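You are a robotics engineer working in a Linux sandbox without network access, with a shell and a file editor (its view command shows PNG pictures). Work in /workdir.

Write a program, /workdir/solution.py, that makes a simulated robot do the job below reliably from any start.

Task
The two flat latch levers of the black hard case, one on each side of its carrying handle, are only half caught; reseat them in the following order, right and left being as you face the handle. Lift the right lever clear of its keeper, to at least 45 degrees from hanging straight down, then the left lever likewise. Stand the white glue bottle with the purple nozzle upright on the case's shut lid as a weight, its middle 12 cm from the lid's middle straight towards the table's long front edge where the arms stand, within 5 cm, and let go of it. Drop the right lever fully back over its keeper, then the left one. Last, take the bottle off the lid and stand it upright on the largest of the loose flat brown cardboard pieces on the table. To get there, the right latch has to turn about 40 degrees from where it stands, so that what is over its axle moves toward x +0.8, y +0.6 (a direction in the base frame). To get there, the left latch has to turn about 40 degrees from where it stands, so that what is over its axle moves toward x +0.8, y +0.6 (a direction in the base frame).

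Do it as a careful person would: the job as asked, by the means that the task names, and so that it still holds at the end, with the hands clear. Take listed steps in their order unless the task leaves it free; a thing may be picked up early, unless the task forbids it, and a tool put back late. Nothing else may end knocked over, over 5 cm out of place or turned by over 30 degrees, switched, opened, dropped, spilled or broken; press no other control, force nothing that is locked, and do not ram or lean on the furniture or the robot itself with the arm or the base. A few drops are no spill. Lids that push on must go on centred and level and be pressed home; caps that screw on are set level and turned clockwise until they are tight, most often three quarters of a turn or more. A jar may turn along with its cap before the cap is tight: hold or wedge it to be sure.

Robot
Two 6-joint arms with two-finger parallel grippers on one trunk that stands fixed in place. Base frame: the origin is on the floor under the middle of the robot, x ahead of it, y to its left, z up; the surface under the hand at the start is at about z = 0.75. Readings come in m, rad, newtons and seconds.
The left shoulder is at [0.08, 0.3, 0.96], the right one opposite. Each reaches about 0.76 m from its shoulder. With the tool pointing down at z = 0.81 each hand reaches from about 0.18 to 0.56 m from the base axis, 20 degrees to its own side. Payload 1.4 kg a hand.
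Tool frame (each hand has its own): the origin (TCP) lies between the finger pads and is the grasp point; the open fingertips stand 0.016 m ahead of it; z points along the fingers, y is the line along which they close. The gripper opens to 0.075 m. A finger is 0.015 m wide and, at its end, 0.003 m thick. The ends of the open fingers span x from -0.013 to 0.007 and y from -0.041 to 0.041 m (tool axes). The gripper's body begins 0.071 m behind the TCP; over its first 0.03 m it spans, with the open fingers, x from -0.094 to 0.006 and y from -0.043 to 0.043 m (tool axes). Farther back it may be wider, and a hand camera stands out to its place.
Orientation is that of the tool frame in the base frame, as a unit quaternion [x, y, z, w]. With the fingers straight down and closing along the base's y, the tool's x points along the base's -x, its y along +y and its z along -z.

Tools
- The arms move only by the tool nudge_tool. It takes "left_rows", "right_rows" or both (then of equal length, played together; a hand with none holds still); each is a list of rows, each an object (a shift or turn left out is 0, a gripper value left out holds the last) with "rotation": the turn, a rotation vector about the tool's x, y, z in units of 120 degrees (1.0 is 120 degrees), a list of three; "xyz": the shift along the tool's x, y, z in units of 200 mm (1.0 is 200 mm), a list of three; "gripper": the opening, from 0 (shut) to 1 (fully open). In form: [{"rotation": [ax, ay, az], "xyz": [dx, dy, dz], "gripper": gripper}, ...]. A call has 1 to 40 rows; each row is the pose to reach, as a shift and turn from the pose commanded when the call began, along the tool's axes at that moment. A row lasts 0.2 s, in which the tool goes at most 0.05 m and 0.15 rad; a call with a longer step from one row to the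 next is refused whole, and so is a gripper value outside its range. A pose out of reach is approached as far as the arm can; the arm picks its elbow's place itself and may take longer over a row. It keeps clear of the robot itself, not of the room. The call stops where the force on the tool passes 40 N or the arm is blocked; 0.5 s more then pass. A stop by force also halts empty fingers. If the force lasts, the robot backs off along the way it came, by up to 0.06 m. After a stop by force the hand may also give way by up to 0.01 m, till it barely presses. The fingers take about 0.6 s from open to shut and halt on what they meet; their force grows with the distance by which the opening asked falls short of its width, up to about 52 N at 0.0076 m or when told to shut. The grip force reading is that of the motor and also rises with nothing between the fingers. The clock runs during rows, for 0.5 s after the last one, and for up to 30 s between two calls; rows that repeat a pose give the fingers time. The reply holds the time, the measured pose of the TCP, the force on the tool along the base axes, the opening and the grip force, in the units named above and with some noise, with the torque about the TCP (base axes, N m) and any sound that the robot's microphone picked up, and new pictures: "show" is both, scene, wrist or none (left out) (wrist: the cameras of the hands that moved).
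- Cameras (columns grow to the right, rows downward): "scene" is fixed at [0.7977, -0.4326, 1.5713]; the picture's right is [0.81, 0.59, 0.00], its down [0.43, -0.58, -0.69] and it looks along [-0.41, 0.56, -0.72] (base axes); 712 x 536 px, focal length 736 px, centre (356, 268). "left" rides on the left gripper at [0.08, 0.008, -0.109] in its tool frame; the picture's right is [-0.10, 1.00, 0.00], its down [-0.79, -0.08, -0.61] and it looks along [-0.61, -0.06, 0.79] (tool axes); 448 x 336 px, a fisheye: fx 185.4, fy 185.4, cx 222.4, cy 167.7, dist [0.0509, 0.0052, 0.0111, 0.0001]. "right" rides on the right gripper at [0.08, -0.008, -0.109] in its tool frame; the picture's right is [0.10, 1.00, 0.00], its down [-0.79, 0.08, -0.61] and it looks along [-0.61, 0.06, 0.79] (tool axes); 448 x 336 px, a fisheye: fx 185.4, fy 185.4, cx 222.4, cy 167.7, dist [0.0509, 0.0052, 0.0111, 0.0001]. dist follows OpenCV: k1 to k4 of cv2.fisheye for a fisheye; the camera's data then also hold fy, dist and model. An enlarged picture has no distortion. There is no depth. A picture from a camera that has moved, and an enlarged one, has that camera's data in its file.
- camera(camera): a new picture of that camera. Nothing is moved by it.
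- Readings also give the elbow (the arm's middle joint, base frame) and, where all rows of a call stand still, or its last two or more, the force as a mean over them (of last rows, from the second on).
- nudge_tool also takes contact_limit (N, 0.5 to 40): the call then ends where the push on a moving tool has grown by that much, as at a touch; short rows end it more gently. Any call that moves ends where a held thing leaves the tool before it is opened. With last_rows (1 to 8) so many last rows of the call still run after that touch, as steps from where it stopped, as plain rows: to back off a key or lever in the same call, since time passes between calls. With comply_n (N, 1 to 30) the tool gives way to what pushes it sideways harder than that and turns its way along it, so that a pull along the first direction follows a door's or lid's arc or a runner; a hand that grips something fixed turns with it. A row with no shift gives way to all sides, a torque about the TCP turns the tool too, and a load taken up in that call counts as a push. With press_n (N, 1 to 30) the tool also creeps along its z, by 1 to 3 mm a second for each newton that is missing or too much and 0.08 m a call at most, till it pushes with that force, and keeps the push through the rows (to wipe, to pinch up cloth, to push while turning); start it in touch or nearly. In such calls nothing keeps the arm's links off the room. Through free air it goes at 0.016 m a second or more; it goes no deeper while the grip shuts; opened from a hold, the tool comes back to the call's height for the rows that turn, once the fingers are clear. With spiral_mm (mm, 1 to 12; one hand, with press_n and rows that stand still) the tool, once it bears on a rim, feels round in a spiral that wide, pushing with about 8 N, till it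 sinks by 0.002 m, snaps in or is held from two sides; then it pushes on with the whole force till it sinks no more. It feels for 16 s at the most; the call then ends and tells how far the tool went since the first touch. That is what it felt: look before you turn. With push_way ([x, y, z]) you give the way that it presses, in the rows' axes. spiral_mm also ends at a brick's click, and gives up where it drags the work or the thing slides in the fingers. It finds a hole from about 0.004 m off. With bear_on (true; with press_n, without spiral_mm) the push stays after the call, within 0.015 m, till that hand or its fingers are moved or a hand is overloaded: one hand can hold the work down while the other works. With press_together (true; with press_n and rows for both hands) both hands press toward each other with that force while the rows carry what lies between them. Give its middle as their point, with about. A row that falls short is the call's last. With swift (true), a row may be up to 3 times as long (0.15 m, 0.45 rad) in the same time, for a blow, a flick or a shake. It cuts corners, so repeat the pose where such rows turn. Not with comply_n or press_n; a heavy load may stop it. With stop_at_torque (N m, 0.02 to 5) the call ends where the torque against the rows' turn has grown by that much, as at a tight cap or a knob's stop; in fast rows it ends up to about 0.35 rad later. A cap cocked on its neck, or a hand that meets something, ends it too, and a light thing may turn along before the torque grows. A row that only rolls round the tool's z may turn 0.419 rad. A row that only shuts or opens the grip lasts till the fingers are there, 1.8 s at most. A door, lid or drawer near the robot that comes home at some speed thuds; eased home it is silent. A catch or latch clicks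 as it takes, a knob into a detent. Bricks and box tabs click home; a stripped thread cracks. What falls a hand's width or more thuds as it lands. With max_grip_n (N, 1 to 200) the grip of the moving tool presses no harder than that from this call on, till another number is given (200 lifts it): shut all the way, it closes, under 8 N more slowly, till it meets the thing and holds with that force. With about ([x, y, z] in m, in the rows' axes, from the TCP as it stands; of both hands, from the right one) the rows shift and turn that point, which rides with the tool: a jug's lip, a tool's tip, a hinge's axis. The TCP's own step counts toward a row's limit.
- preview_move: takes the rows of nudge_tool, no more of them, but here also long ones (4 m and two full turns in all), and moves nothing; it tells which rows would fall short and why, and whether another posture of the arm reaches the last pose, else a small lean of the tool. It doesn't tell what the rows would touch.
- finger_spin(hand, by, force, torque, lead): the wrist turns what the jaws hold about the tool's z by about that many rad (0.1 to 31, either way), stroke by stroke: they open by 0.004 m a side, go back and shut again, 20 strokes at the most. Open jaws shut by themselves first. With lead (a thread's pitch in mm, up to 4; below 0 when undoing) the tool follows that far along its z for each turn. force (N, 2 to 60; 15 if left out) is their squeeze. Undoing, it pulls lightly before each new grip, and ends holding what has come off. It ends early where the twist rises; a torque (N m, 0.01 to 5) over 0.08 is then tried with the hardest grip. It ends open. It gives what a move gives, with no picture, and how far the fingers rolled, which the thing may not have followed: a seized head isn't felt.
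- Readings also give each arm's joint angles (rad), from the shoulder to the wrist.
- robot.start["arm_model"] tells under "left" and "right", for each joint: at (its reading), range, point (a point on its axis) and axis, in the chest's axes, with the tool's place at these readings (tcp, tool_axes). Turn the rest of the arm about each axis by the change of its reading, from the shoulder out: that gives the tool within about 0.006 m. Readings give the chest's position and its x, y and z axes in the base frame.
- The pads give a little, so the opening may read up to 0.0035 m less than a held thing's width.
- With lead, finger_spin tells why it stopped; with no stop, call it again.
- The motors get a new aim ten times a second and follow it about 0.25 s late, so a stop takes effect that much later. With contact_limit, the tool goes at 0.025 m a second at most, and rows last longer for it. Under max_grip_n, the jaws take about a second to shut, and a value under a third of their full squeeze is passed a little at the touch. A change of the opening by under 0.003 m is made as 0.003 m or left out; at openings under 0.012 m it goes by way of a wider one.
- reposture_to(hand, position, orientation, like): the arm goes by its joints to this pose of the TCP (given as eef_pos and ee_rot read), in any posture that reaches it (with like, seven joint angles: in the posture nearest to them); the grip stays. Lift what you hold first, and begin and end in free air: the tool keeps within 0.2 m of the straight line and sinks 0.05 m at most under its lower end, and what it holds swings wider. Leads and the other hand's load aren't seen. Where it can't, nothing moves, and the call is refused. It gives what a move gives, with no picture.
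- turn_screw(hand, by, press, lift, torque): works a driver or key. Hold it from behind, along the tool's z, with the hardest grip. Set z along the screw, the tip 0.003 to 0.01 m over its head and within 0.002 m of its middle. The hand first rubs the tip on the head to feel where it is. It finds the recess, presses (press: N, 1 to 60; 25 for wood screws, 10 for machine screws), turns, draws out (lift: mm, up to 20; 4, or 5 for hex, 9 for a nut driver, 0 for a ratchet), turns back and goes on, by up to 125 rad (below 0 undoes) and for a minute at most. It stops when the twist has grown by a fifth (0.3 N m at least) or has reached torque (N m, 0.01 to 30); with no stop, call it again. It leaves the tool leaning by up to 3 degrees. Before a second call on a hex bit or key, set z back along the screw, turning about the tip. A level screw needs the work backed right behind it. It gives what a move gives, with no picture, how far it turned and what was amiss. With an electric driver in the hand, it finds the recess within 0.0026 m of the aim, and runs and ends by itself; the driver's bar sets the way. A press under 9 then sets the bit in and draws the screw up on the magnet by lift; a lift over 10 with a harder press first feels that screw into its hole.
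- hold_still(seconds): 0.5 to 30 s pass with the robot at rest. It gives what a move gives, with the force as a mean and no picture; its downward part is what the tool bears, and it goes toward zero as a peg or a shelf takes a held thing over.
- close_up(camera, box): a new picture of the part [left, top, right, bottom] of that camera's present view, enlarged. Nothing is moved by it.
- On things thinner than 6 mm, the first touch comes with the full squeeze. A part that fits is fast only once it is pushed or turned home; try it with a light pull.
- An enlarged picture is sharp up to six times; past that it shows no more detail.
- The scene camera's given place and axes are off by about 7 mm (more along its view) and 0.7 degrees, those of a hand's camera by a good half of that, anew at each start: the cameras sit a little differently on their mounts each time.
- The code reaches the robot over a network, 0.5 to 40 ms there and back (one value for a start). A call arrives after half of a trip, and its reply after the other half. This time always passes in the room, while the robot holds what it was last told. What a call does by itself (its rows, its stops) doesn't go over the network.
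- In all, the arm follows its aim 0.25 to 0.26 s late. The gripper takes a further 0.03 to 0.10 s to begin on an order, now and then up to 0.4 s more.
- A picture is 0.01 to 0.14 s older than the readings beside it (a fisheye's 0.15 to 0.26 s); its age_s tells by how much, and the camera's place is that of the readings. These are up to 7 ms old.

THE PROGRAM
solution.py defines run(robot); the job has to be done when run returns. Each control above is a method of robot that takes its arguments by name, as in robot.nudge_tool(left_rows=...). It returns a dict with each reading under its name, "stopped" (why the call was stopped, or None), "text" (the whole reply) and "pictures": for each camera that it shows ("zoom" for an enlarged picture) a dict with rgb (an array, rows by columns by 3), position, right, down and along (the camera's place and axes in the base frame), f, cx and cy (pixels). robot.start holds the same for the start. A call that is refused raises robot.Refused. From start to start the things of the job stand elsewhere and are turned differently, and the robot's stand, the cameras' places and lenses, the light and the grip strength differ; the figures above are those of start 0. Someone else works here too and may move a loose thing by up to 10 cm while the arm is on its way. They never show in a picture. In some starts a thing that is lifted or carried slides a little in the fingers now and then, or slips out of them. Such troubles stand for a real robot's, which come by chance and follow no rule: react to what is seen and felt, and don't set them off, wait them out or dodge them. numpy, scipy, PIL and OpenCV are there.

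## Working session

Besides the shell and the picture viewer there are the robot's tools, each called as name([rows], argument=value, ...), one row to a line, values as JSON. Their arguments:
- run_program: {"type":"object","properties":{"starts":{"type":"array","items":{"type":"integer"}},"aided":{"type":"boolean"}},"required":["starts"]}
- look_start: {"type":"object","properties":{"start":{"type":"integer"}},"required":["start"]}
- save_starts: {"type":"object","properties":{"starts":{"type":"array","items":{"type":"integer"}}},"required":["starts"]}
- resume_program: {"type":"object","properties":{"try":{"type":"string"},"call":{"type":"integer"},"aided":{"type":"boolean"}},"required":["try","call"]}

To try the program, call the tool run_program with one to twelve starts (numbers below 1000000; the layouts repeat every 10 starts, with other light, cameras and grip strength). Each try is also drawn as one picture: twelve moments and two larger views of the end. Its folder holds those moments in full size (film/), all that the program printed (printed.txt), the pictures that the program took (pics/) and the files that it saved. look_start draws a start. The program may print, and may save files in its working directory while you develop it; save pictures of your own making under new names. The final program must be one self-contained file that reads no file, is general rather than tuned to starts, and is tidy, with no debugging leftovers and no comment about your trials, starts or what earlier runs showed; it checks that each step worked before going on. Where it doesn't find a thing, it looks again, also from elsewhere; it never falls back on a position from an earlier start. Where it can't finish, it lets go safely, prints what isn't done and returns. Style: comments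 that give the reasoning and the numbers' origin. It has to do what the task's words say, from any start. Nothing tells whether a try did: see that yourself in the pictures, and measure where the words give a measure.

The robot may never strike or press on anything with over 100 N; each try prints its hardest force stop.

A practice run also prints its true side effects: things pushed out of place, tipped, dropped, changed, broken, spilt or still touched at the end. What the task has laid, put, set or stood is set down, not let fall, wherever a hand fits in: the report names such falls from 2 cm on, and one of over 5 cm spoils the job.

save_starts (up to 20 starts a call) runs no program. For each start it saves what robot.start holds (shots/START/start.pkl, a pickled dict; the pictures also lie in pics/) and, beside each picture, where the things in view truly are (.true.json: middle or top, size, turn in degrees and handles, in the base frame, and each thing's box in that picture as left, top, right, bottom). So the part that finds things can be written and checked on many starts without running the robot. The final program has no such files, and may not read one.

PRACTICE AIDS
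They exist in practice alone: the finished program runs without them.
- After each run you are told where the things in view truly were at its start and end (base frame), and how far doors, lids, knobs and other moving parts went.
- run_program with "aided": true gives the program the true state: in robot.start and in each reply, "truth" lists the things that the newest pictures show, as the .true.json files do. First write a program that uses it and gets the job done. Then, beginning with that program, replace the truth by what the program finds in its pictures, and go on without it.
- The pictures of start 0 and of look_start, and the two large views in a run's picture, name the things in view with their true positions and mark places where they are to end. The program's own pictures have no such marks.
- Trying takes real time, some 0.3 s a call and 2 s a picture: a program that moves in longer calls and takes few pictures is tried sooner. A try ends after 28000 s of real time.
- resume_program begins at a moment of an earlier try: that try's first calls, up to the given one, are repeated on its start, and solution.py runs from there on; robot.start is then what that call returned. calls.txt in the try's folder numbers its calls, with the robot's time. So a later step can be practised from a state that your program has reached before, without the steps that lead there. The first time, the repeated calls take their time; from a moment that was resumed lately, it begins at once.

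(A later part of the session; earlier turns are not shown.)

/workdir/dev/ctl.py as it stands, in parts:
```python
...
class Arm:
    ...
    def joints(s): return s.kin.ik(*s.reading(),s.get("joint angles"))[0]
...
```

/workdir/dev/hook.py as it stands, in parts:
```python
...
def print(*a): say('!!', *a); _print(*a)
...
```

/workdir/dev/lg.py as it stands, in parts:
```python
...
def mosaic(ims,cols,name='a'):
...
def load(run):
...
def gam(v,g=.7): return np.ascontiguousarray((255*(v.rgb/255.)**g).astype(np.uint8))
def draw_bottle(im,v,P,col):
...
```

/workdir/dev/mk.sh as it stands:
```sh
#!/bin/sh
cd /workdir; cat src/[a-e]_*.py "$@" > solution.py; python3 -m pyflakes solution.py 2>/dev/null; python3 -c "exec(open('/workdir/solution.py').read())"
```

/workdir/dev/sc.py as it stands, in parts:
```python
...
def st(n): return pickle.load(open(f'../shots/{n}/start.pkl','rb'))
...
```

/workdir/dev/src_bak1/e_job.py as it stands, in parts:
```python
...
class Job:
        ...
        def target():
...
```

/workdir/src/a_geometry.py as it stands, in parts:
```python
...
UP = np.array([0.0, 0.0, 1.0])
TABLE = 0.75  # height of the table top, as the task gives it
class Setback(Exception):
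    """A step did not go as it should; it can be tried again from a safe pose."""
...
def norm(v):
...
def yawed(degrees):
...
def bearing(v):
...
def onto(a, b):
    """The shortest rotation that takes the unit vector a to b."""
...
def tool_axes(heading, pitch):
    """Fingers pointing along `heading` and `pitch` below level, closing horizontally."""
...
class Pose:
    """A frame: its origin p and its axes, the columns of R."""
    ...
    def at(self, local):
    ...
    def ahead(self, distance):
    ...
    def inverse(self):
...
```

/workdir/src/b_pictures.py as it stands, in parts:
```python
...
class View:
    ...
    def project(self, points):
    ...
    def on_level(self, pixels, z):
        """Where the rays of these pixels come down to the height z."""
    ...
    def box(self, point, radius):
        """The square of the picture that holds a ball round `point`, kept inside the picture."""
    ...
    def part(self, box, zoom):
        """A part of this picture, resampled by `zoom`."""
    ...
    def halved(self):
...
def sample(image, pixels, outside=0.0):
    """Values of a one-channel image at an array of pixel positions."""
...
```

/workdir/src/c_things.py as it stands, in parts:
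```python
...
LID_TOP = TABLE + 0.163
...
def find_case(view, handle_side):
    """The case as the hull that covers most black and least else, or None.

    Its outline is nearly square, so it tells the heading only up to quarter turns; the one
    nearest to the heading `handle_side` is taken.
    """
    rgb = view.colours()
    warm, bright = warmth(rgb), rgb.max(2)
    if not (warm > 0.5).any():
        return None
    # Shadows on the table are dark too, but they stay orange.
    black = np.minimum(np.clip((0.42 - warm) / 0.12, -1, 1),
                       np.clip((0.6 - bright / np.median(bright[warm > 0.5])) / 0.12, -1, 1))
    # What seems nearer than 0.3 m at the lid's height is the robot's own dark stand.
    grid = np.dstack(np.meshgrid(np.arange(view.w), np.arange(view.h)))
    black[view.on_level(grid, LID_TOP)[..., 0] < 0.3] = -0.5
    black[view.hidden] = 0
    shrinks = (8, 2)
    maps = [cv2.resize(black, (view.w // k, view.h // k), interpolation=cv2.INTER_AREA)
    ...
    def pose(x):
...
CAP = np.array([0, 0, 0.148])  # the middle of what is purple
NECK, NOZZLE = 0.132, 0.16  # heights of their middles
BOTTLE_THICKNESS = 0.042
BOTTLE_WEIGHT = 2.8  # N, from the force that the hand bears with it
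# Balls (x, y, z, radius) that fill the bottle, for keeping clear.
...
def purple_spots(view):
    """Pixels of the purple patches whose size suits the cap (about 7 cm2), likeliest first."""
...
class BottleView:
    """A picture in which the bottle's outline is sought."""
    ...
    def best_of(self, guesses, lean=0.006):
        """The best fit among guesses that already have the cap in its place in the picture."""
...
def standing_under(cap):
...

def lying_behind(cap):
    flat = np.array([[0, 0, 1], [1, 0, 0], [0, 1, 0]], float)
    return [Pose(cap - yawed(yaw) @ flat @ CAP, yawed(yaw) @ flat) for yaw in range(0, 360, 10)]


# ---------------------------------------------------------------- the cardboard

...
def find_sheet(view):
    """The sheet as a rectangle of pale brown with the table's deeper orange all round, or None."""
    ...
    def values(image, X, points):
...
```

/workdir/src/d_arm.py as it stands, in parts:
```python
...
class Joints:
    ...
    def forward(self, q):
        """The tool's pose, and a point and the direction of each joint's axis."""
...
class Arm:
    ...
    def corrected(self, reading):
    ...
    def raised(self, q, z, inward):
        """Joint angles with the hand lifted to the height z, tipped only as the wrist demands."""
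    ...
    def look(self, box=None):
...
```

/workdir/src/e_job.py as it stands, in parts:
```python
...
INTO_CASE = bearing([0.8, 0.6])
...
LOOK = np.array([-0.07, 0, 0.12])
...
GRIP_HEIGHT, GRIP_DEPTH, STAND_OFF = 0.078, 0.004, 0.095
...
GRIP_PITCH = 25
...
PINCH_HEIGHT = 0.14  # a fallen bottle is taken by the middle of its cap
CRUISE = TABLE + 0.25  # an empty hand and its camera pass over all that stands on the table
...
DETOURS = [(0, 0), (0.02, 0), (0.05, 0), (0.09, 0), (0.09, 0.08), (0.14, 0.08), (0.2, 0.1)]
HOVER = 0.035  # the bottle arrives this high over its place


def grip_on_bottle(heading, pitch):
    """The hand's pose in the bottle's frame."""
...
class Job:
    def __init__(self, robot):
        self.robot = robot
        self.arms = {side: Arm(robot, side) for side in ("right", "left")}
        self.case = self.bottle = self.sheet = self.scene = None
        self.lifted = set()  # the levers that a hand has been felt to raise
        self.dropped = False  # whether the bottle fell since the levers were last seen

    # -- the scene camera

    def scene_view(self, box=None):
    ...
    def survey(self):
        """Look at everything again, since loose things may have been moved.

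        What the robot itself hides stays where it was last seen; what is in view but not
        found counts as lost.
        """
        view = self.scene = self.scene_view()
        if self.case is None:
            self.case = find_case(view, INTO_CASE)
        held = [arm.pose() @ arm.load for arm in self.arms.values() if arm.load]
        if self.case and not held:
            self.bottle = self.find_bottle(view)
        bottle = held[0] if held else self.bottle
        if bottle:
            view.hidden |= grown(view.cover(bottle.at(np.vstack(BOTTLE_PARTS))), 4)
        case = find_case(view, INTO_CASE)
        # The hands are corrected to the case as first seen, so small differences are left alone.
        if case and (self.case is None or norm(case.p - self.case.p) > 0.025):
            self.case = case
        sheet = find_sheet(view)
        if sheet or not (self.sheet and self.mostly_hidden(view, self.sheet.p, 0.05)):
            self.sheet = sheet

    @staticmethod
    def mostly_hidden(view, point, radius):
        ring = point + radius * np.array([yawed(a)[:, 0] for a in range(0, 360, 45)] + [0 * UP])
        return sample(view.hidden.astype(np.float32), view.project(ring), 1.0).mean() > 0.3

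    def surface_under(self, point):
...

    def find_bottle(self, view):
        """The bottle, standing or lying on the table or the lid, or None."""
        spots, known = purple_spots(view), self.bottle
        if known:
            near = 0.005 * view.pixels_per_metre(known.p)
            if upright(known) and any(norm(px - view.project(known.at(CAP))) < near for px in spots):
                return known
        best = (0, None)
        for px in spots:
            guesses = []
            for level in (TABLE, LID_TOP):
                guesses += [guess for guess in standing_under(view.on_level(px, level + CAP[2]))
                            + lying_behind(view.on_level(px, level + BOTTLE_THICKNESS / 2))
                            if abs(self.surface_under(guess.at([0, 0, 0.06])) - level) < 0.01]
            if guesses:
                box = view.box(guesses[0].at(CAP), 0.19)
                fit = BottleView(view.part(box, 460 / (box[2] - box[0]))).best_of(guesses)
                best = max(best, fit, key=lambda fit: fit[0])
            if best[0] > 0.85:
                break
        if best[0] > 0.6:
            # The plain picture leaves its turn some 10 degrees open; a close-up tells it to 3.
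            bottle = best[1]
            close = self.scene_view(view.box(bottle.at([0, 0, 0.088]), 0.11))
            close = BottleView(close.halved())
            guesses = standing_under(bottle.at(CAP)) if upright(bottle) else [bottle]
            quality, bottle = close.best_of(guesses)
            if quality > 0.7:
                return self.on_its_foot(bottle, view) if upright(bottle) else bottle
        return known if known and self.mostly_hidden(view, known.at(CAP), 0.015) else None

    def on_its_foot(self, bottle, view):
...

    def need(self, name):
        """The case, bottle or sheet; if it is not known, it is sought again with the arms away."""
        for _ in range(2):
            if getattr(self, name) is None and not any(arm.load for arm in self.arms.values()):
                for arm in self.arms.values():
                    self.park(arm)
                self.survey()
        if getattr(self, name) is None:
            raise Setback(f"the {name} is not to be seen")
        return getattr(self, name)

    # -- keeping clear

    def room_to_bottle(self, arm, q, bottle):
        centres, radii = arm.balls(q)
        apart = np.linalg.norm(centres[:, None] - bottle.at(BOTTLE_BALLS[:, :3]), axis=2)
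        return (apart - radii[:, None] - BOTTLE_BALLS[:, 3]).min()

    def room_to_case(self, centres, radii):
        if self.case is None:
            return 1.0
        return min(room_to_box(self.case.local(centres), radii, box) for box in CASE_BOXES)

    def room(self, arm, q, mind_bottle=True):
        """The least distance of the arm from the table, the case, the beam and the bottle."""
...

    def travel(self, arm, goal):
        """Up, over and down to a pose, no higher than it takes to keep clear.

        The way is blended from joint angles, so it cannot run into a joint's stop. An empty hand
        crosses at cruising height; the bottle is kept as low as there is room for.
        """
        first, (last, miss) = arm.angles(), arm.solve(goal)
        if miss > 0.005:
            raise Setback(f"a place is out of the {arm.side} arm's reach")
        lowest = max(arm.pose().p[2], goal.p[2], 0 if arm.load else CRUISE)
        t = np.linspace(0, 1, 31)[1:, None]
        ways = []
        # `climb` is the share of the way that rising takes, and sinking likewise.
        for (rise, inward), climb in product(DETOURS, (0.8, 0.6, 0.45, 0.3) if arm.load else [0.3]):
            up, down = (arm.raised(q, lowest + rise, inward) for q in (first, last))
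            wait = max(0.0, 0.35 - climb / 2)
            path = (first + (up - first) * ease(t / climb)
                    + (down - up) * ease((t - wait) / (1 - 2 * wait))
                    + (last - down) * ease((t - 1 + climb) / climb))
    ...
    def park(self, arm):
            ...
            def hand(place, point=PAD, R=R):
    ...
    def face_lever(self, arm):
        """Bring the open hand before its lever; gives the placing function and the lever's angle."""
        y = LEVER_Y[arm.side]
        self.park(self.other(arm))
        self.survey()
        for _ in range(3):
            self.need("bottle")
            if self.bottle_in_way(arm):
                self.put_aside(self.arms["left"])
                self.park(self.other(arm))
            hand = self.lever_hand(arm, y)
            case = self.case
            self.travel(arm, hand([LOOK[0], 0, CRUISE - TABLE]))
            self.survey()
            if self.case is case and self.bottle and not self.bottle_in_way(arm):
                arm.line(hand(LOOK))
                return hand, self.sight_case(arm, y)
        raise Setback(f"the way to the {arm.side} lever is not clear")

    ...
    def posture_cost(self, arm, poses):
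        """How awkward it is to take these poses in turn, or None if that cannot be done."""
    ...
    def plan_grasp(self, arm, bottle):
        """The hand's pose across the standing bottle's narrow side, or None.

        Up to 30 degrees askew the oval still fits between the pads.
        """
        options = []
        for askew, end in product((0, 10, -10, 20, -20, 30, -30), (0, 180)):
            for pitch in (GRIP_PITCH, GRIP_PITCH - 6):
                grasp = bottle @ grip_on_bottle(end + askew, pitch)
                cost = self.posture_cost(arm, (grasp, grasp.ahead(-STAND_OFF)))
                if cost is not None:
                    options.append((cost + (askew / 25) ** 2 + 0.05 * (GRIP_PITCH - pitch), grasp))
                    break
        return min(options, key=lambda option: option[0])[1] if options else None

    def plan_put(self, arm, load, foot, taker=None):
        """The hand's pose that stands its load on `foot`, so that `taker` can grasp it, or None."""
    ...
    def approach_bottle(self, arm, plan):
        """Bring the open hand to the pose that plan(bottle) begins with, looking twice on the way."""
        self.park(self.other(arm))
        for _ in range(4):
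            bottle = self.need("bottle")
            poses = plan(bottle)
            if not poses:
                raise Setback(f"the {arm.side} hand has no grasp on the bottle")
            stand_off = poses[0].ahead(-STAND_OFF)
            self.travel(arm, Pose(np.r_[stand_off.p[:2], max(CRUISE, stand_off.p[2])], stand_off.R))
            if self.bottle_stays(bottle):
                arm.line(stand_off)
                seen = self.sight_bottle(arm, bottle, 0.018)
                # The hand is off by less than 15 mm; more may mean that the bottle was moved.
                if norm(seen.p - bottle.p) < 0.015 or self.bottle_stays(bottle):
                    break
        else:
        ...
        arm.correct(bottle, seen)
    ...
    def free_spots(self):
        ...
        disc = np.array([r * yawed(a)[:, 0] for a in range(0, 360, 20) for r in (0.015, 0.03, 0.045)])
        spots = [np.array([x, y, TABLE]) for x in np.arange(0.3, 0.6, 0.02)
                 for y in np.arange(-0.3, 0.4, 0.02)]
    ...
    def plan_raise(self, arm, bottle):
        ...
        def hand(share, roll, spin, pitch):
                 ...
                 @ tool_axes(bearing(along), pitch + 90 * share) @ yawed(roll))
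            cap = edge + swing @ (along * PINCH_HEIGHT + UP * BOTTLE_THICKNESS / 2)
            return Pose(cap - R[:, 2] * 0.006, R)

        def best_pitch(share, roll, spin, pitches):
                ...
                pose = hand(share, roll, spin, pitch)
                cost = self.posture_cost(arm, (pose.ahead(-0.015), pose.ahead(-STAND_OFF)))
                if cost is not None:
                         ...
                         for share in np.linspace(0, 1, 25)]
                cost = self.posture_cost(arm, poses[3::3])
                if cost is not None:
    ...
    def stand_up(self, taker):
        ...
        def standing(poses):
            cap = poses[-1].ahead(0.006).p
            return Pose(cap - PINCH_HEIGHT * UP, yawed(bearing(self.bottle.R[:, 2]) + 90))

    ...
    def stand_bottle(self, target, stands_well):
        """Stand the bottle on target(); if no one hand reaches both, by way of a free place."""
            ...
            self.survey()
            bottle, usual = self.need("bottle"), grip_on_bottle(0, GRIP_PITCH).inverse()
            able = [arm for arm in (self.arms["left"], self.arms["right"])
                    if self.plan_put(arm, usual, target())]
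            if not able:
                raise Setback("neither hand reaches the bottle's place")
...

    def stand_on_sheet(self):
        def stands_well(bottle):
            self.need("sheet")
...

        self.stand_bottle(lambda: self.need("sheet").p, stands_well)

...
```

```bash
cd /workdir; cat > dev/ed1.py <<'EOF'
import re
def sub(path, old, new, n=1):
    s=open(path).read(); assert s.count(old)>=1, (path, old); assert n!=1 or s.count(old)==1, ('many',old); open(path,'w').write(s.replace(old,new))
C='src/c_things.py'; E='src/e_job.py'
sub(C,'BOTTLE_THICKNESS = 0.042\n','BODY = np.array([0.0325, 0.0205])  # half its width and half its thickness\n')
s=open(C).read(); i=s.index('def lying_behind'); j=s.index('# ---------------------------------------------------------------- the cardboard')
s=s[:i]+'''def resting_poses(view, pixel, level):
    """The ways in which the bottle may stand, lie flat or lie on edge with its cap at a pixel."""
    poses = standing_under(view.on_level(pixel, level + CAP[2]))
    flat = np.array([[0, 0, 1], [1, 0, 0], [0, 1, 0]], float)
    for lying, height in ((flat, BODY[1]), (flat @ yawed(90), BODY[0])):
        cap = view.on_level(pixel, level + height)
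        turns = [yawed(yaw) @ lying for yaw in range(0, 360, 10)]
        poses += [Pose(cap - R @ CAP, R) for R in turns]
    return poses


'''+s[j:]
open(C,'w').write(s)

sub(E,'''HOVER = 0.035  # the bottle arrives this high over its place
''','''HOVER = 0.035  # the bottle arrives this high over its place
# From these places (x, y, heading) a hand's camera sees behind the case and under the arms' stand.
LOOKOUTS = [("left", 0.36, 0.3, 0), ("right", 0.36, -0.15, 20), ("left", 0.36, 0.08, -15)]
''')
sub(E,'''        self.dropped = False  # whether the bottle fell since the levers were last seen
''','''        self.dropped = False  # whether the bottle fell since the levers were last seen
        self.out_of_scene = set()  # things that only a hand's camera could find
''')
sub(E,'''        if self.case and not held:
            self.bottle = self.find_bottle(view)
''','''        if self.case and not held:
            bottle = self.find_bottle(view, self.scene_view)
            self.note("bottle", bottle, view, CAP, 0.015)
''')
sub(E,'''        sheet = find_sheet(view)
        if sheet or not (self.sheet and self.mostly_hidden(view, self.sheet.p, 0.05)):
            self.sheet = sheet

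    @staticmethod
    def mostly_hidden(view, point, radius):
        ring = point + radius * np.array([yawed(a)[:, 0] for a in range(0, 360, 45)] + [0 * UP])
        return sample(view.hidden.astype(np.float32), view.project(ring), 1.0).mean() > 0.3
''','''        self.note("sheet", find_sheet(view), view, 0 * UP, 0.05)

    def note(self, name, found, view, mark, radius):
        """Take what was found for a thing, unless nothing was and its `mark` cannot be seen."""
        known = getattr(self, name)
        if known and not found:
            ring = radius * np.array([yawed(a)[:, 0] for a in range(0, 360, 45)] + [0 * UP])
            hidden = sample(view.hidden.astype(np.float32), view.project(known.at(mark) + ring), 1)
            if hidden.mean() > 0.3 or name in self.out_of_scene:
                return
        setattr(self, name, found)
''')
sub(E,'''    def find_bottle(self, view):
        """The bottle, standing or lying on the table or the lid, or None."""
''','''    def find_bottle(self, view, enlarge):
        """The bottle, standing or lying on the table or the lid, or None."""
''')
sub(E,'''            guesses = []
            for level in (TABLE, LID_TOP):
                guesses += [guess for guess in standing_under(view.on_level(px, level + CAP[2]))
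                            + lying_behind(view.on_level(px, level + BOTTLE_THICKNESS / 2))
                            if abs(self.surface_under(guess.at([0, 0, 0.06])) - level) < 0.01]
''','''            guesses = [guess for level in (TABLE, LID_TOP)
                       for guess in resting_poses(view, px, level)
                       if abs(self.surface_under(guess.at([0, 0, 0.06])) - level) < 0.01]
''')
sub(E,'''            close = self.scene_view(view.box(bottle.at([0, 0, 0.088]), 0.11))
            close = BottleView(close.halved())
''','''            close = BottleView(enlarge(view.box(bottle.at([0, 0, 0.088]), 0.11)).halved())
''')
sub(E,'''        return known if known and self.mostly_hidden(view, known.at(CAP), 0.015) else None
''','''        return None
''')
s=open(E).read(); i=s.index('    def need(self'); j=s.index('    # -- keeping clear')
s=s[:i]+'''    def need(self, name):
        """The case, bottle or sheet. If it is not known, it is sought again with the arms out of
        the scene camera's view, and then from elsewhere with the hands' cameras."""
        if getattr(self, name) is None and not any(arm.load for arm in self.arms.values()):
            for arm in self.arms.values():
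                self.park(arm)
            self.survey()
            for side, x, y, heading in LOOKOUTS:
                if getattr(self, name) is None:
                    self.look_out(self.arms[side], Pose([x, y, 1.08], tool_axes(heading, 80)), name)
        if getattr(self, name) is None:
            raise Setback(f"the {name} is not to be seen")
        return getattr(self, name)

    def look_out(self, arm, lookout, name):
        self.travel(arm, lookout)
        view = arm.look()
        finders = {"case": lambda: find_case(view, INTO_CASE), "sheet": lambda: find_sheet(view),
                   "bottle": lambda: self.find_bottle(view, arm.look)}
        setattr(self, name, finders[name]())
        self.out_of_scene.add(name)
        self.park(arm)

'''+s[j:]
open(E,'w').write(s)
sub(E,'''    def travel(self, arm, goal):
        """Up, over and down to a pose, no higher than it takes to keep clear.
''','''    def travel(self, arm, goal, stay_high=False):
        """Up, over and down to a pose, no higher than it takes to keep clear.
''')
sub(E,'''        lowest = max(arm.pose().p[2], goal.p[2], 0 if arm.load else CRUISE)
''','''        if stay_high and goal.p[2] < CRUISE:
            last = arm.raised(last, CRUISE, 0)
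            goal = arm.corrected(arm.joints.forward(last)[0])
        lowest = max(arm.pose().p[2], goal.p[2], 0 if arm.load else CRUISE)
''')
sub(E,'''self.travel(arm, hand([LOOK[0], 0, CRUISE - TABLE]))''','''self.travel(arm, hand(LOOK), stay_high=True)''')
sub(E,'''self.travel(arm, Pose(np.r_[stand_off.p[:2], max(CRUISE, stand_off.p[2])], stand_off.R))''','''self.travel(arm, stand_off, stay_high=True)''')
sub(E,'''(grasp, grasp.ahead(-STAND_OFF))''','''(grasp.ahead(-STAND_OFF), grasp)''')
sub(E,'''(pose.ahead(-0.015), pose.ahead(-STAND_OFF))''','''(pose.ahead(-STAND_OFF), pose.ahead(-0.015))''')
sub(E,'''cost = self.posture_cost(arm, poses[3::3])''','''cost = self.posture_cost(arm, [poses[0].ahead(-STAND_OFF)] + poses[3::3])''')
sub(E,'''UP * BOTTLE_THICKNESS / 2)
            return Pose(cap''','''UP * norm(bottle.R[2, :2] * BODY))
            return Pose(cap''')
sub(E,'''            return Pose(cap - PINCH_HEIGHT * UP, yawed(bearing(self.bottle.R[:, 2]) + 90))''','''            return Pose(cap - PINCH_HEIGHT * UP, onto(self.bottle.R[:, 2], UP) @ self.bottle.R)''')
sub(E,'''np.arange(0.3, 0.6, 0.02)''','''np.arange(0.33, 0.6, 0.02)''')
sub(E,'''            self.park(arm)
        self.survey()

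    def give_up''','''            self.park(arm)
        self.out_of_scene.clear()
        self.survey()

    def give_up''')
sub(E,'''    def stand_on_sheet(self):
''','''    def able_arms(self, foot):
        """The arms that can stand the bottle on a place, held the usual way."""
        usual = grip_on_bottle(0, GRIP_PITCH).inverse()
        return [arm for arm in (self.arms["left"], self.arms["right"])
                if self.plan_put(arm, usual, foot)]

    def sheet_spot(self):
        """The sheet's middle, or a place beside it that still leaves the whole foot on the sheet."""
        sheet = self.need("sheet")
        spots = [sheet.at([x, y, 0]) for x, y in product((0, 0.03, -0.03), (0, 0.012, -0.012))]
        return next((spot for spot in spots if self.able_arms(spot)), sheet.p)

    def stand_on_sheet(self):
''')
sub(E,'''self.stand_bottle(lambda: self.need("sheet").p, stands_well)''','''self.stand_bottle(self.sheet_spot, stands_well)''')
sub(E,'''            bottle, usual = self.need("bottle"), grip_on_bottle(0, GRIP_PITCH).inverse()
            able = [arm for arm in (self.arms["left"], self.arms["right"])
                    if self.plan_put(arm, usual, target())]
''','''            bottle, able = self.need("bottle"), self.able_arms(target())
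''')
EOF
python3 dev/ed1.py; dev/mk.sh; grep -n "fell to\|setback\|now" runs/020_start2/printed.txt; grep -n "best_of" runs/020_start2/trace.txt | tail -12; cat dev/sc.py
```

```text
1:fell to [0.398, 0.013, 0.782] 90 seen [370.  34. 769.] nozzle 99 False
2:  setback a place is out of the left arm's reach
3:  setback a place is out of the left arm's reach
4:  setback a place is out of the left arm's reach
5:  setback a place is out of the left arm's reach
45:   [9] best_of 0.73 [384.3 -53.  770.1] up -0.0
46:   [10] best_of 0.78 [386.4 -53.3 771.3] up -0.0
49:   [11] best_of 0.73 [382.7 -52.7 768.7] up 0.0
50:   [12] best_of 0.78 [384.2 -52.2 769.3] up 0.0
57:   [13] best_of 0.73 [384.8 -53.5 770.8] up -0.0
58:   [14] best_of 0.78 [385.9 -53.2 771.1] up 0.0
64:   [15] best_of 0.73 [384.1 -53.  770. ] up -0.0
65:   [16] best_of 0.78 [386.7 -53.5 771.7] up -0.0
71:   [17] best_of 0.73 [384.6 -53.2 770.5] up -0.0
72:   [18] best_of 0.78 [386.2 -52.8 771.3] up -0.0
78:   [19] best_of 0.73 [383.  -52.6 769.2] up -0.0
79:   [20] best_of 0.78 [386.6 -53.5 771.2] up 0.0
import pickle,sys,json; from show import *
def st(n): return pickle.load(open(f'../shots/{n}/start.pkl','rb'))
if __name__=='__main__':
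    ims=[label(st(n)['pictures']['scene']['rgb'].copy(),str(n)) for n in eval(sys.argv[1])]
    mosaic(ims,3)
def tr(n):
    T={}
    for c in ('scene','left','right'):
        for t in json.load(open(f'../shots/{n}/pics/000_{c}.true.json'))['things']: T.setdefault(t['name'],t)
    return T
```

```bash
cd /workdir/dev; cat > t18.py <<'EOF'
from lg import *
from sc import st,tr
class Rb: pass
rb=Rb(); rb.start=st(0); J=Job(rb); 
ims=[]
for run,case in (('020_start2',[.6285,.0435,.75]),('020_start9',[.6285,-.0065,.75])):
    J.case=Pose(case,yawed(35))
    L=load(run); n=0
    for i,r in enumerate(L):
        b=r['truth'].get('glue bottle')
        if r['side']=='scene' and r['v'].f<900 and b and b['tilt']>45 and n<3:
            v=r['v']; px=purple_spots(v)[0]; n+=1
            G=resting_poses(v,px,TABLE); box=v.box(G[0].at(CAP),.19); B=BottleView(v.part(box,460/(box[2]-box[0])))
            t=time.time(); res=[B.best_of(g) for g in (G[:12],G[12:48],G[48:])]
            print(run,i,b['centre'],[('%.2f'%q,np.round(p.at([0,0,.0875])*1e3)) for q,p in res],'%.1fs'%(time.time()-t))
            if n==1:
                im=gam(B.view); draw_bottle(im,B.view,res[1][1],(0,255,0)); draw_bottle(im,B.view,res[2][1],(0,80,255)); ims.append(im)
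mosaic(ims,2)
EOF
python3 t18.py
```

```text
020_start2 9 [0.398, 0.013, 0.782] [('0.19', array([487.,  36., 839.])), ('0.73', array([369.,  33., 769.])), ('0.79', array([379.,  27., 779.]))] 0.7s
020_start2 11 [0.398, 0.013, 0.782] [('0.19', array([488.,  33., 839.])), ('0.73', array([370.,  33., 770.])), ('0.85', array([378.,  27., 779.]))] 0.7s
020_start2 13 [0.398, 0.013, 0.782] [('0.19', array([486.,  36., 837.])), ('0.73', array([369.,  33., 769.])), ('0.88', array([381.,  26., 781.]))] 0.7s
020_start9 10 [0.316, 0.044, 0.771] [('0.33', array([371.,   9., 837.])), ('0.89', array([315.,  37., 763.])), ('0.60', array([320.,  28., 782.]))] 0.7s
020_start9 12 [0.316, 0.044, 0.771] [('0.33', array([372.,   9., 839.])), ('0.91', array([318.,  35., 767.])), ('0.60', array([320.,  28., 781.]))] 0.7s
020_start9 14 [0.316, 0.044, 0.771] [('0.33', array([373.,   7., 840.])), ('0.91', array([318.,  35., 767.])), ('0.61', array([320.,  28., 781.]))] 0.7s
```

View /workdir/view/a.png

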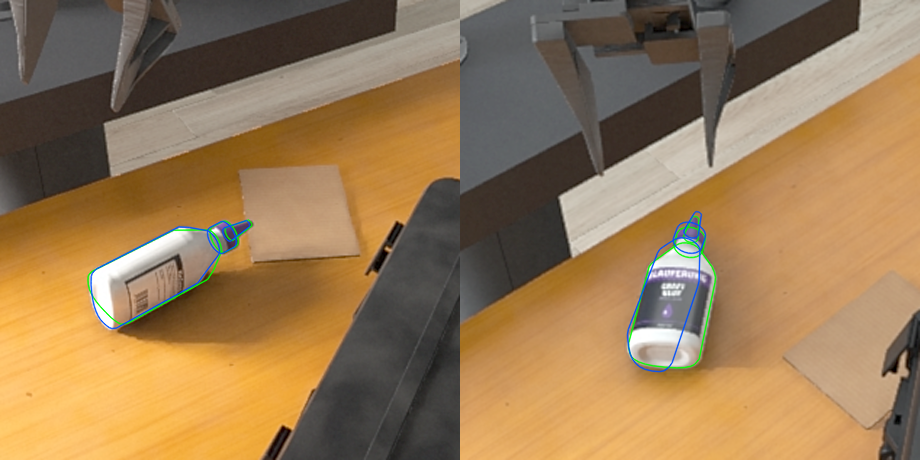

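```bash
cd /workdir; dev/mk.sh dev/hook.py dev/drop.py
```

```text
(no output)
```

run_program(starts=[2,6,7], aided=true)

```text
start 2: the program ran to its end; ended at 72 s after 39 calls; force stops 0; side effects: glue bottle tipped; glue bottle was dropped, not set down; glue bottle was let fall 18 cm into its place; picture: runs/021_start2/film.png
truly, at the start (base frame, m): right latch middle [0.686, -0.058, 0.86], turned to 19.6 degrees (shut 0.0, open 70.0); left latch middle [0.553, 0.132, 0.86], turned to 19.6 degrees (shut 0.0, open 70.0); glue bottle middle [0.478, -0.051, 0.837], turned -91.0 degrees; case lid middle [0.769, 0.142, 0.898], turned to 0.4 degrees (shut 0.0, open 112.0); cardboard sheet middle [0.36, 0.166, 0.751], turned -25.0 degrees; pencil middle [0.48, 0.34, 0.754], turned -70.0 degrees; cardboard offcut middle [0.471, 0.521, 0.751], turned -130.0 degrees; pen pot middle [0.61, 0.46, 0.799], turned -90.0 degrees; cardboard offcut middle [0.391, 0.619, 0.751], turned -65.0 degrees; carrying handle middle [0.627, 0.042, 0.793], turned to 0.0 degrees (shut 0.0, open 90.0); wooden ball middle [0.724, -0.192, 0.778], turned -90.0 degrees; eraser middle [0.515, 0.635, 0.756], turned -105.0 degrees; mug middle [0.63, 0.62, 0.797], turned 40.0 degrees; case computer middle [0.771, 0.143, 0.806], turned -55.0 degrees; wooden ball middle [0.805, -0.407, 0.86], turned 89.0 degrees; craft stick middle [0.495, -0.7, 0.751], turned -78.0 degrees
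truly, at the end (base frame, m): right latch middle [0.686, -0.058, 0.86], turned to 19.6 degrees (shut 0.0, open 70.0); left latch middle [0.553, 0.132, 0.86], turned to 19.6 degrees (shut 0.0, open 70.0); glue bottle middle [0.426, 0.21, 0.773], turned -7.0 degrees; case lid middle [0.769, 0.142, 0.898], turned to 0.4 degrees (shut 0.0, open 112.0); cardboard sheet middle [0.381, 0.182, 0.751], turned -29.0 degrees; cardboard offcut middle [0.391, 0.619, 0.751], turned -65.0 degrees; cardboard offcut middle [0.471, 0.521, 0.751], turned -130.0 degrees; pencil middle [0.48, 0.34, 0.754], turned -70.0 degrees; eraser middle [0.515, 0.635, 0.756], turned -105.0 degrees; craft stick middle [0.495, -0.7, 0.751], turned -78.0 degrees; pen pot middle [0.61, 0.46, 0.799], turned -90.0 degrees; mug middle [0.63, 0.62, 0.797], turned 40.0 degrees
truly, parts that move: right latch turns from 0 (shut) to 70 (open) degrees: 19.6 at the start, 19.6 to 19.6 on the way, 19.6 at the end; left latch turns from 0 (shut) to 70 (open) degrees: 19.6 at the start, 19.6 to 19.6 on the way, 19.6 at the end; case lid turns from 0 (shut) to 112 (open) degrees: 0.4 at the start, 0.4 to 0.4 on the way, 0.4 at the end; carrying handle turns from 0 (shut) to 90 (open) degrees: 0 at the start, 0 to 0 on the way, 0 at the end
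  setback a place is out of the left arm's reach
  setback a place is out of the left arm's reach
  setback a place is out of the left arm's reach
  setback a place is out of the left arm's reach

start 6: the program ran to its end; ended at 238 s after 117 calls; force stops 0; side effects: glue bottle tipped; glue bottle was dropped, not set down; glue bottle was let fall 16 cm into its place; picture: runs/021_start6/film.png
truly, at the start (base frame, m): right latch middle [0.686, -0.058, 0.86], turned to 19.6 degrees (shut 0.0, open 70.0); left latch middle [0.553, 0.132, 0.86], turned to 19.6 degrees (shut 0.0, open 70.0); glue bottle middle [0.47, -0.12, 0.837], turned -90.0 degrees; case lid middle [0.769, 0.142, 0.898], turned to 0.4 degrees (shut 0.0, open 112.0); cardboard sheet middle [0.288, 0.067, 0.751], turned -136.0 degrees; pencil middle [0.48, 0.34, 0.754], turned -70.0 degrees; cardboard offcut middle [0.471, 0.521, 0.751], turned -130.0 degrees; pen pot middle [0.61, 0.46, 0.799], turned -90.0 degrees; cardboard offcut middle [0.391, 0.619, 0.751], turned -65.0 degrees; wooden ball middle [0.724, -0.192, 0.778], turned -90.0 degrees; carrying handle middle [0.627, 0.042, 0.793], turned to 0.0 degrees (shut 0.0, open 90.0); eraser middle [0.515, 0.635, 0.756], turned -105.0 degrees; mug middle [0.63, 0.62, 0.797], turned 40.0 degrees; case computer middle [0.771, 0.143, 0.806], turned -55.0 degrees; wooden ball middle [0.805, -0.407, 0.86], turned 89.0 degrees; craft stick middle [0.495, -0.7, 0.751], turned -78.0 degrees
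truly, at the end (base frame, m): right latch middle [0.686, -0.058, 0.86], turned to 19.6 degrees (shut 0.0, open 70.0); left latch middle [0.553, 0.132, 0.86], turned to 19.6 degrees (shut 0.0, open 70.0); glue bottle middle [0.439, -0.031, 0.771], turned 38.0 degrees; case lid middle [0.769, 0.142, 0.898], turned to 0.4 degrees (shut 0.0, open 112.0); cardboard sheet middle [0.288, 0.067, 0.751], turned -136.0 degrees; cardboard offcut middle [0.391, 0.619, 0.751], turned -65.0 degrees; cardboard offcut middle [0.471, 0.521, 0.751], turned -130.0 degrees; pencil middle [0.48, 0.34, 0.754], turned -70.0 degrees; eraser middle [0.515, 0.635, 0.756], turned -105.0 degrees; craft stick middle [0.495, -0.7, 0.751], turned -78.0 degrees; pen pot middle [0.61, 0.46, 0.799], turned -90.0 degrees
truly, parts that move: right latch turns from 0 (shut) to 70 (open) degrees: 19.6 at the start, 19.6 to 19.6 on the way, 19.6 at the end; left latch turns from 0 (shut) to 70 (open) degrees: 19.6 at the start, 19.6 to 19.6 on the way, 19.6 at the end; case lid turns from 0 (shut) to 112 (open) degrees: 0.4 at the start, 0.4 to 0.4 on the way, 0.4 at the end; carrying handle turns from 0 (shut) to 90 (open) degrees: 0 at the start, 0 to 0 on the way, 0 at the end
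fell to [0.413, 0.057, 0.771] 90 seen [399.  47. 765.] nozzle 116 False
  setback stopped in row 3 (left hand): the held thing left the tool
  setback the left hand has no grasp on the bottle
  setback the fingers did not close on the bottle's cap
  setback stopped in row 3 (left hand): the held thing left the tool

start 7: the program ran to its end; ended at 76 s after 42 calls; force stops 0; side effects: glue bottle tipped; glue bottle was dropped, not set down; glue bottle was let fall 13 cm into its place; picture: runs/021_start7/film.png
truly, at the start (base frame, m): right latch middle [0.686, -0.058, 0.86], turned to 19.6 degrees (shut 0.0, open 70.0); left latch middle [0.553, 0.132, 0.86], turned to 19.6 degrees (shut 0.0, open 70.0); glue bottle middle [0.463, -0.125, 0.837], turned -83.0 degrees; case lid middle [0.769, 0.142, 0.898], turned to 0.4 degrees (shut 0.0, open 112.0); cardboard sheet middle [0.336, 0.129, 0.751], turned 157.0 degrees; pencil middle [0.48, 0.34, 0.754], turned -70.0 degrees; cardboard offcut middle [0.471, 0.521, 0.751], turned -130.0 degrees; pen pot middle [0.61, 0.46, 0.799], turned -90.0 degrees; cardboard offcut middle [0.391, 0.619, 0.751], turned -65.0 degrees; carrying handle middle [0.627, 0.042, 0.793], turned to 0.0 degrees (shut 0.0, open 90.0); wooden ball middle [0.724, -0.192, 0.778], turned -90.0 degrees; eraser middle [0.515, 0.635, 0.756], turned -105.0 degrees; mug middle [0.63, 0.62, 0.797], turned 40.0 degrees; case computer middle [0.771, 0.143, 0.806], turned -55.0 degrees; wooden ball middle [0.805, -0.407, 0.86], turned 89.0 degrees; craft stick middle [0.495, -0.7, 0.751], turned -78.0 degrees
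truly, at the end (base frame, m): right latch middle [0.686, -0.058, 0.86], turned to 19.6 degrees (shut 0.0, open 70.0); left latch middle [0.553, 0.132, 0.86], turned to 19.6 degrees (shut 0.0, open 70.0); glue bottle middle [0.509, 0.016, 0.771], turned -26.0 degrees; case lid middle [0.769, 0.142, 0.898], turned to 0.4 degrees (shut 0.0, open 112.0); cardboard sheet middle [0.336, 0.129, 0.751], turned 157.0 degrees; cardboard offcut middle [0.391, 0.619, 0.751], turned -65.0 degrees; cardboard offcut middle [0.471, 0.521, 0.751], turned -130.0 degrees; pencil middle [0.48, 0.34, 0.754], turned -70.0 degrees; eraser middle [0.515, 0.635, 0.756], turned -105.0 degrees; craft stick middle [0.495, -0.7, 0.751], turned -78.0 degrees; pen pot middle [0.61, 0.46, 0.799], turned -90.0 degrees; mug middle [0.63, 0.62, 0.797], turned 40.0 degrees
truly, parts that move: right latch turns from 0 (shut) to 70 (open) degrees: 19.6 at the start, 19.6 to 19.6 on the way, 19.6 at the end; left latch turns from 0 (shut) to 70 (open) degrees: 19.6 at the start, 19.6 to 19.6 on the way, 19.6 at the end; case lid turns from 0 (shut) to 112 (open) degrees: 0.4 at the start, 0.4 to 0.4 on the way, 0.4 at the end; carrying handle turns from 0 (shut) to 90 (open) degrees: 0 at the start, 0 to 0 on the way, 0 at the end
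fell to [0.509, 0.016, 0.771] 90 seen [501.  13. 772.] nozzle 63 False
  setback the bottle has fallen where neither hand can raise it
  setback the bottle has fallen where neither hand can raise it
  setback the bottle has fallen where neither hand can raise it
  setback the bottle has fallen where neither hand can raise it
```

```bash
cd /workdir; cut -c1-200 runs/021_start2/trace.txt | tail -42 | head -34; echo; grep -n "stand_up" runs/021_start6/trace.txt; sed -n '/>> stand_up/,$p' runs/021_start6/trace.txt | cut -c1-230 | head -50
```

```text
      TRUTH [19.6, 19.6, 0.4] [0.408, 0.045, 0.964] -38.0 3 [0.36, 0.166, 0.751] [0.769, 0.142, 0.898]
  l #20 t 39.7 p [403.  55. 961.] nose [-175.2  102.3  205.8] lag [ -6.4   5.1 -25.5] F [4.4, -1.8, -2.0] w 0.0406 30.6  
      TRUTH [19.6, 19.6, 0.4] [0.407, 0.046, 0.965] -38.0 8 [0.36, 0.166, 0.751] [0.769, 0.142, 0.898]
  l #21 t 40.5 p [402.  56. 960.] nose [-174.8  104.6  203.5] lag [ -8.9   7.4 -18.4] F [-4.7, 5.3, -4.6] w 0.0406 30.2  
      TRUTH [19.6, 19.6, 0.4] [0.418, 0.204, 0.774] -4.0 90 [0.375, 0.177, 0.751] [0.769, 0.142, 0.898]
  l #22 t 41.4 p [408.  51. 971.] nose [-172.5   97.1  214.9] lag [-2.9  2.7 -7.6] F [0.1, 2.2, -1.5] w 0.0747 0.1  
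      TRUTH [19.6, 19.6, 0.4] [0.426, 0.21, 0.773] -7.0 90 [0.381, 0.182, 0.751] [0.769, 0.142, 0.898]
>> withdraw t 42.9 call 23
  l #24 t 46.0 p [410.  50. 975.] nose [-171.7   94.9  219.1] lag [-1.1  1.4 -3.6] F [1.4, 1.4, -2.2] w 0.0 38.9  
  l #25 t 47.2 p [374.  78. 998.] nose [-185.   137.9  242.7] lag [ 2.2 -1.6  1.6] F [4.5, -2.2, 1.1] w 0.0 38.5  
  l #26 t 48.1 p [374.  78. 997.] nose [-185.3  138.6  241.3] lag [ 1.6 -1.2  0.3] F [2.0, -1.3, -0.4] w 0.0201 0.0  
  l #27 t 49.2 p [ 345.  100. 1016.] nose [-196.2  172.6  260.8] lag [ 2.2 -1.9  2.5] F [2.9, -3.4, 1.3] w 0.0201 0.0  
  l #28 t 50.3 p [ 345.  101. 1015.] nose [-196.3  173.3  259.9] lag [ 1.7 -1.4  1.6] F [1.5, -1.3, 0.8] w 0.075 0.1  
   [9] best_of 0.37 [546.4 207.7 769.4] up 0.0
   survey case [617.  61. 750.] 34 bottle None sheet [364. 198. 753.] -25
  l #30 t 57.0 p [233. 518. 994.] nose [-47.6 596.2 229.9] lag [ 0.1 -0.6  1. ] F [2.0, 0.9, 1.3] w 0.075 0.1  
   [10] best_of 0.37 [545.6 207.4 767.9] up 0.0
   survey case [617.  61. 750.] 34 bottle None sheet [363. 199. 753.] -27
   [11] best_of 0.38 [546.  206.9 768.8] up -0.0
   survey case [617.  61. 750.] 34 bottle None sheet [364. 198. 753.] -26
!!   setback a place is out of the left arm's reach
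>> withdraw t 57.0 call 32
   [12] best_of 0.36 [560.7 207.  781.9] up 0.0
   survey case [617.  61. 750.] 34 bottle None sheet [363. 200. 753.] -27
   [13] best_of 0.38 [546.4 205.6 767.4] up 0.0
   survey case [617.  61. 750.] 34 bottle None sheet [364. 199. 753.] -26
!!   setback a place is out of the left arm's reach
>> withdraw t 57.0 call 34
   [14] best_of 0.37 [548.5 202.9 771.4] up -0.0
   survey case [617.  61. 750.] 34 bottle None sheet [363. 200. 753.] -27
   [15] best_of 0.37 [545.7 207.6 768. ] up -0.0
   survey case [617.  61. 750.] 34 bottle None sheet [364. 199. 753.] -25
!!   setback a place is out of the left arm's reach
>> withdraw t 57.0 call 36

56:>> stand_up left t 62.8 call 33
94:>> stand_up left t 103.7 call 53
148:>> stand_up left t 154.3 call 79
184:>> stand_up left t 195.8 call 97
>> stand_up left t 62.8 call 33
  l #34 t 75.3 p [375.  93. 997.] nose [-156.7  199.7  231.9] lag [0.4 1.2 3.4] F [2.8, -1.6, 2.7] w 0.0748 0.1  
   [13] best_of 0.30 [468.4 168.6 786.5] up 0.0
   [13] best_of 0.90 [437.2 -31.8 765.1] up -0.0
   [14] best_of 0.97 [437.4 -31.6 764.6] up 0.0
   survey case [622.  19. 750.] 35 bottle [437. -32. 765.] -153 sheet [280.  54. 753.] 46
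  l #37 t 80.4 p [375.  95. 870.] nose [-156.5  203.9  104. ] lag [ 0.8 -1.4  4.1] F [-0.4, -1.7, 2.1] w 0.0748 0.0  
   [15] bottle 0.99 [-3.7  1.1  3. ] lean [-22.1  52.9]
   [15] best_of 1.00 [432.9 -29.7 769.6] up 0.0
   [15] bottle 0.99 [-0.2 -0.6 -1.6] lean [-21.9  52.9]
   bias left [-12.5 -16.    0.1] [-1.3  0.1 -0.8]
  l #39 t 82.3 p [374.  94. 831.] nose [-158.3  203.4   65.1] lag [ 0.7 -2.1  5.5] F [1.2, -1.3, 2.2] w 0.0748 0.0  
   [16] bottle 0.95 [ 1.9 -2.3 -0.2] lean [-25.4  51.4]
   [16] best_of 0.97 [438.6 -32.3 767.2] up -0.0
   [16] bottle 0.97 [-0.1 -0.8 -1.2] lean [-25.4  51.4]
   bias left [-13.3 -14.3  -1.2] [-1.3  0.1 -0.5]
  l #41 t 84.7 p [374.  94. 776.] nose [-158.2  204.    10.2] lag [ 1.3 -2.1  5.3] F [-0.1, -0.1, 2.5] w 0.0748 0.2  
      TRUTH [19.6, 19.6, 0.4] [0.41, 0.055, 0.771] 26.0 90 [0.288, 0.067, 0.751] [0.769, 0.142, 0.898]
  l #42 t 88.2 p [374.  95. 774.] nose [-157.8  204.9    7.5] lag [ 1.  -1.2  2.6] F [-2.5, 2.3, 2.6] w 0.031 5.8  
      TRUTH [19.6, 19.6, 0.4] [0.411, 0.054, 0.776] 25.0 87 [0.288, 0.067, 0.751] [0.769, 0.142, 0.898]
  l #43 t 89.3 p [376.  90. 798.] nose [-159.1  198.8   31.8] lag [0. 0. 0.] F [-0.7, 0.0, -2.3] w 0.0282 6.8 stopped in row 3 (left hand): the held thing left the tool; the commanded pose is now the measured one ['stopped in row 
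!!   setback stopped in row 3 (left hand): the held thing left the tool
>> withdraw t 89.3 call 43
  l #44 t 90.0 p [376.  90. 797.] nose [-158.5  198.8   31.5] lag [ 0.4  0.3 -0.3] F [-0.1, 0.5, 0.4] w 0.0282 6.2  
      TRUTH [19.6, 19.6, 0.4] [0.411, 0.053, 0.771] 25.0 90 [0.288, 0.067, 0.751] [0.769, 0.142, 0.898]
  l #45 t 91.0 p [376.  90. 797.] nose [-158.7  198.8   31.5] lag [ 0.3  0.2 -0.3] F [-0.5, -0.4, -0.1] w 0.0482 0.0  
  l #46 t 91.9 p [375.  93. 837.] nose [-158.1  201.4   71.1] lag [-3.1  0.7 -6.2] F [-0.4, 0.8, -3.3] w 0.0482 0.2  
  l #47 t 92.9 p [375.  93. 837.] nose [-158.   201.9   71.1] lag [-3.3  1.2 -6.2] F [-0.3, -0.2, -2.3] w 0.075 0.0  
   [17] best_of 0.33 [259.6 -31.8 785. ] up -0.0
   [17] best_of 0.88 [436.8 -35.5 765.6] up -0.0
   [18] best_of 0.96 [435.  -35.4 764. ] up -0.0
   survey case [622.  19. 750.] 35 bottle [435. -35. 764.] -154 sheet [279.  46. 753.] 43
  l #50 t 102.9 p [ 225.  485. 1001.] nose [-43.9 613.1 236.3] lag [ 0.3 -1.1  1.1] F [2.5, 1.9, 0.8] w 0.075 0.0  
   [19] best_of 0.34 [279.5 -62.  782.8] up 0.0
   [19] best_of 0.91 [435.9 -36.3 765.9] up -0.0
   [20] best_of 0.96 [436.1 -37.5 766.5] up -0.0
   survey case [622.  19. 750.] 35 bottle [436. -37. 766.] -154 sheet [278.  48. 753.] 45
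>> put_aside left t 103.7 call 53
>> stand_up left t 103.7 call 53
  l #54 t 116.5 p [375.  88. 997.] nose [-159.8  195.4  231.5] lag [ 0.8  1.8 -1. ] F [4.9, -3.5, 3.3] w 0.075 0.0  
   [21] best_of 0.39 [255.9 -30.7 782.6] up -0.0
   [21] best_of 0.91 [435.7 -36.8 766. ] up -0.0
   [22] best_of 0.96 [435.7 -36.5 765.1] up 0.0
   survey case [622.  19. 750.] 35 bottle [436. -37. 765.] -154 sheet [278.  47. 753.] 44
  l #57 t 121.5 p [374.  89. 872.] nose [-160.9  199.7  105.6] lag [ 0.7 -0.7  5.8] F [-3.2, 2.3, 1.6] w 0.075 0.1  
   [23] bottle 0.99 [-2.4  1.3 -1.3] lean [-24.9  51.6]
   [23] best_of 0.98 [432.9 -35.5 766.8] up 0.0
   [23] bottle 0.98 [ 0.8 -0.7 -2.3] lean [-25.   51.6]
   bias left [-11.  -15.5   0.7] [-1.3  0.1 -0.5]
  l #59 t 123.7 p [374.  88. 831.] nose [-161.8  198.7   64.9] lag [ 2.1 -1.1  5.3] F [-0.1, -0.9, 1.0] w 0.075 0.1  
```

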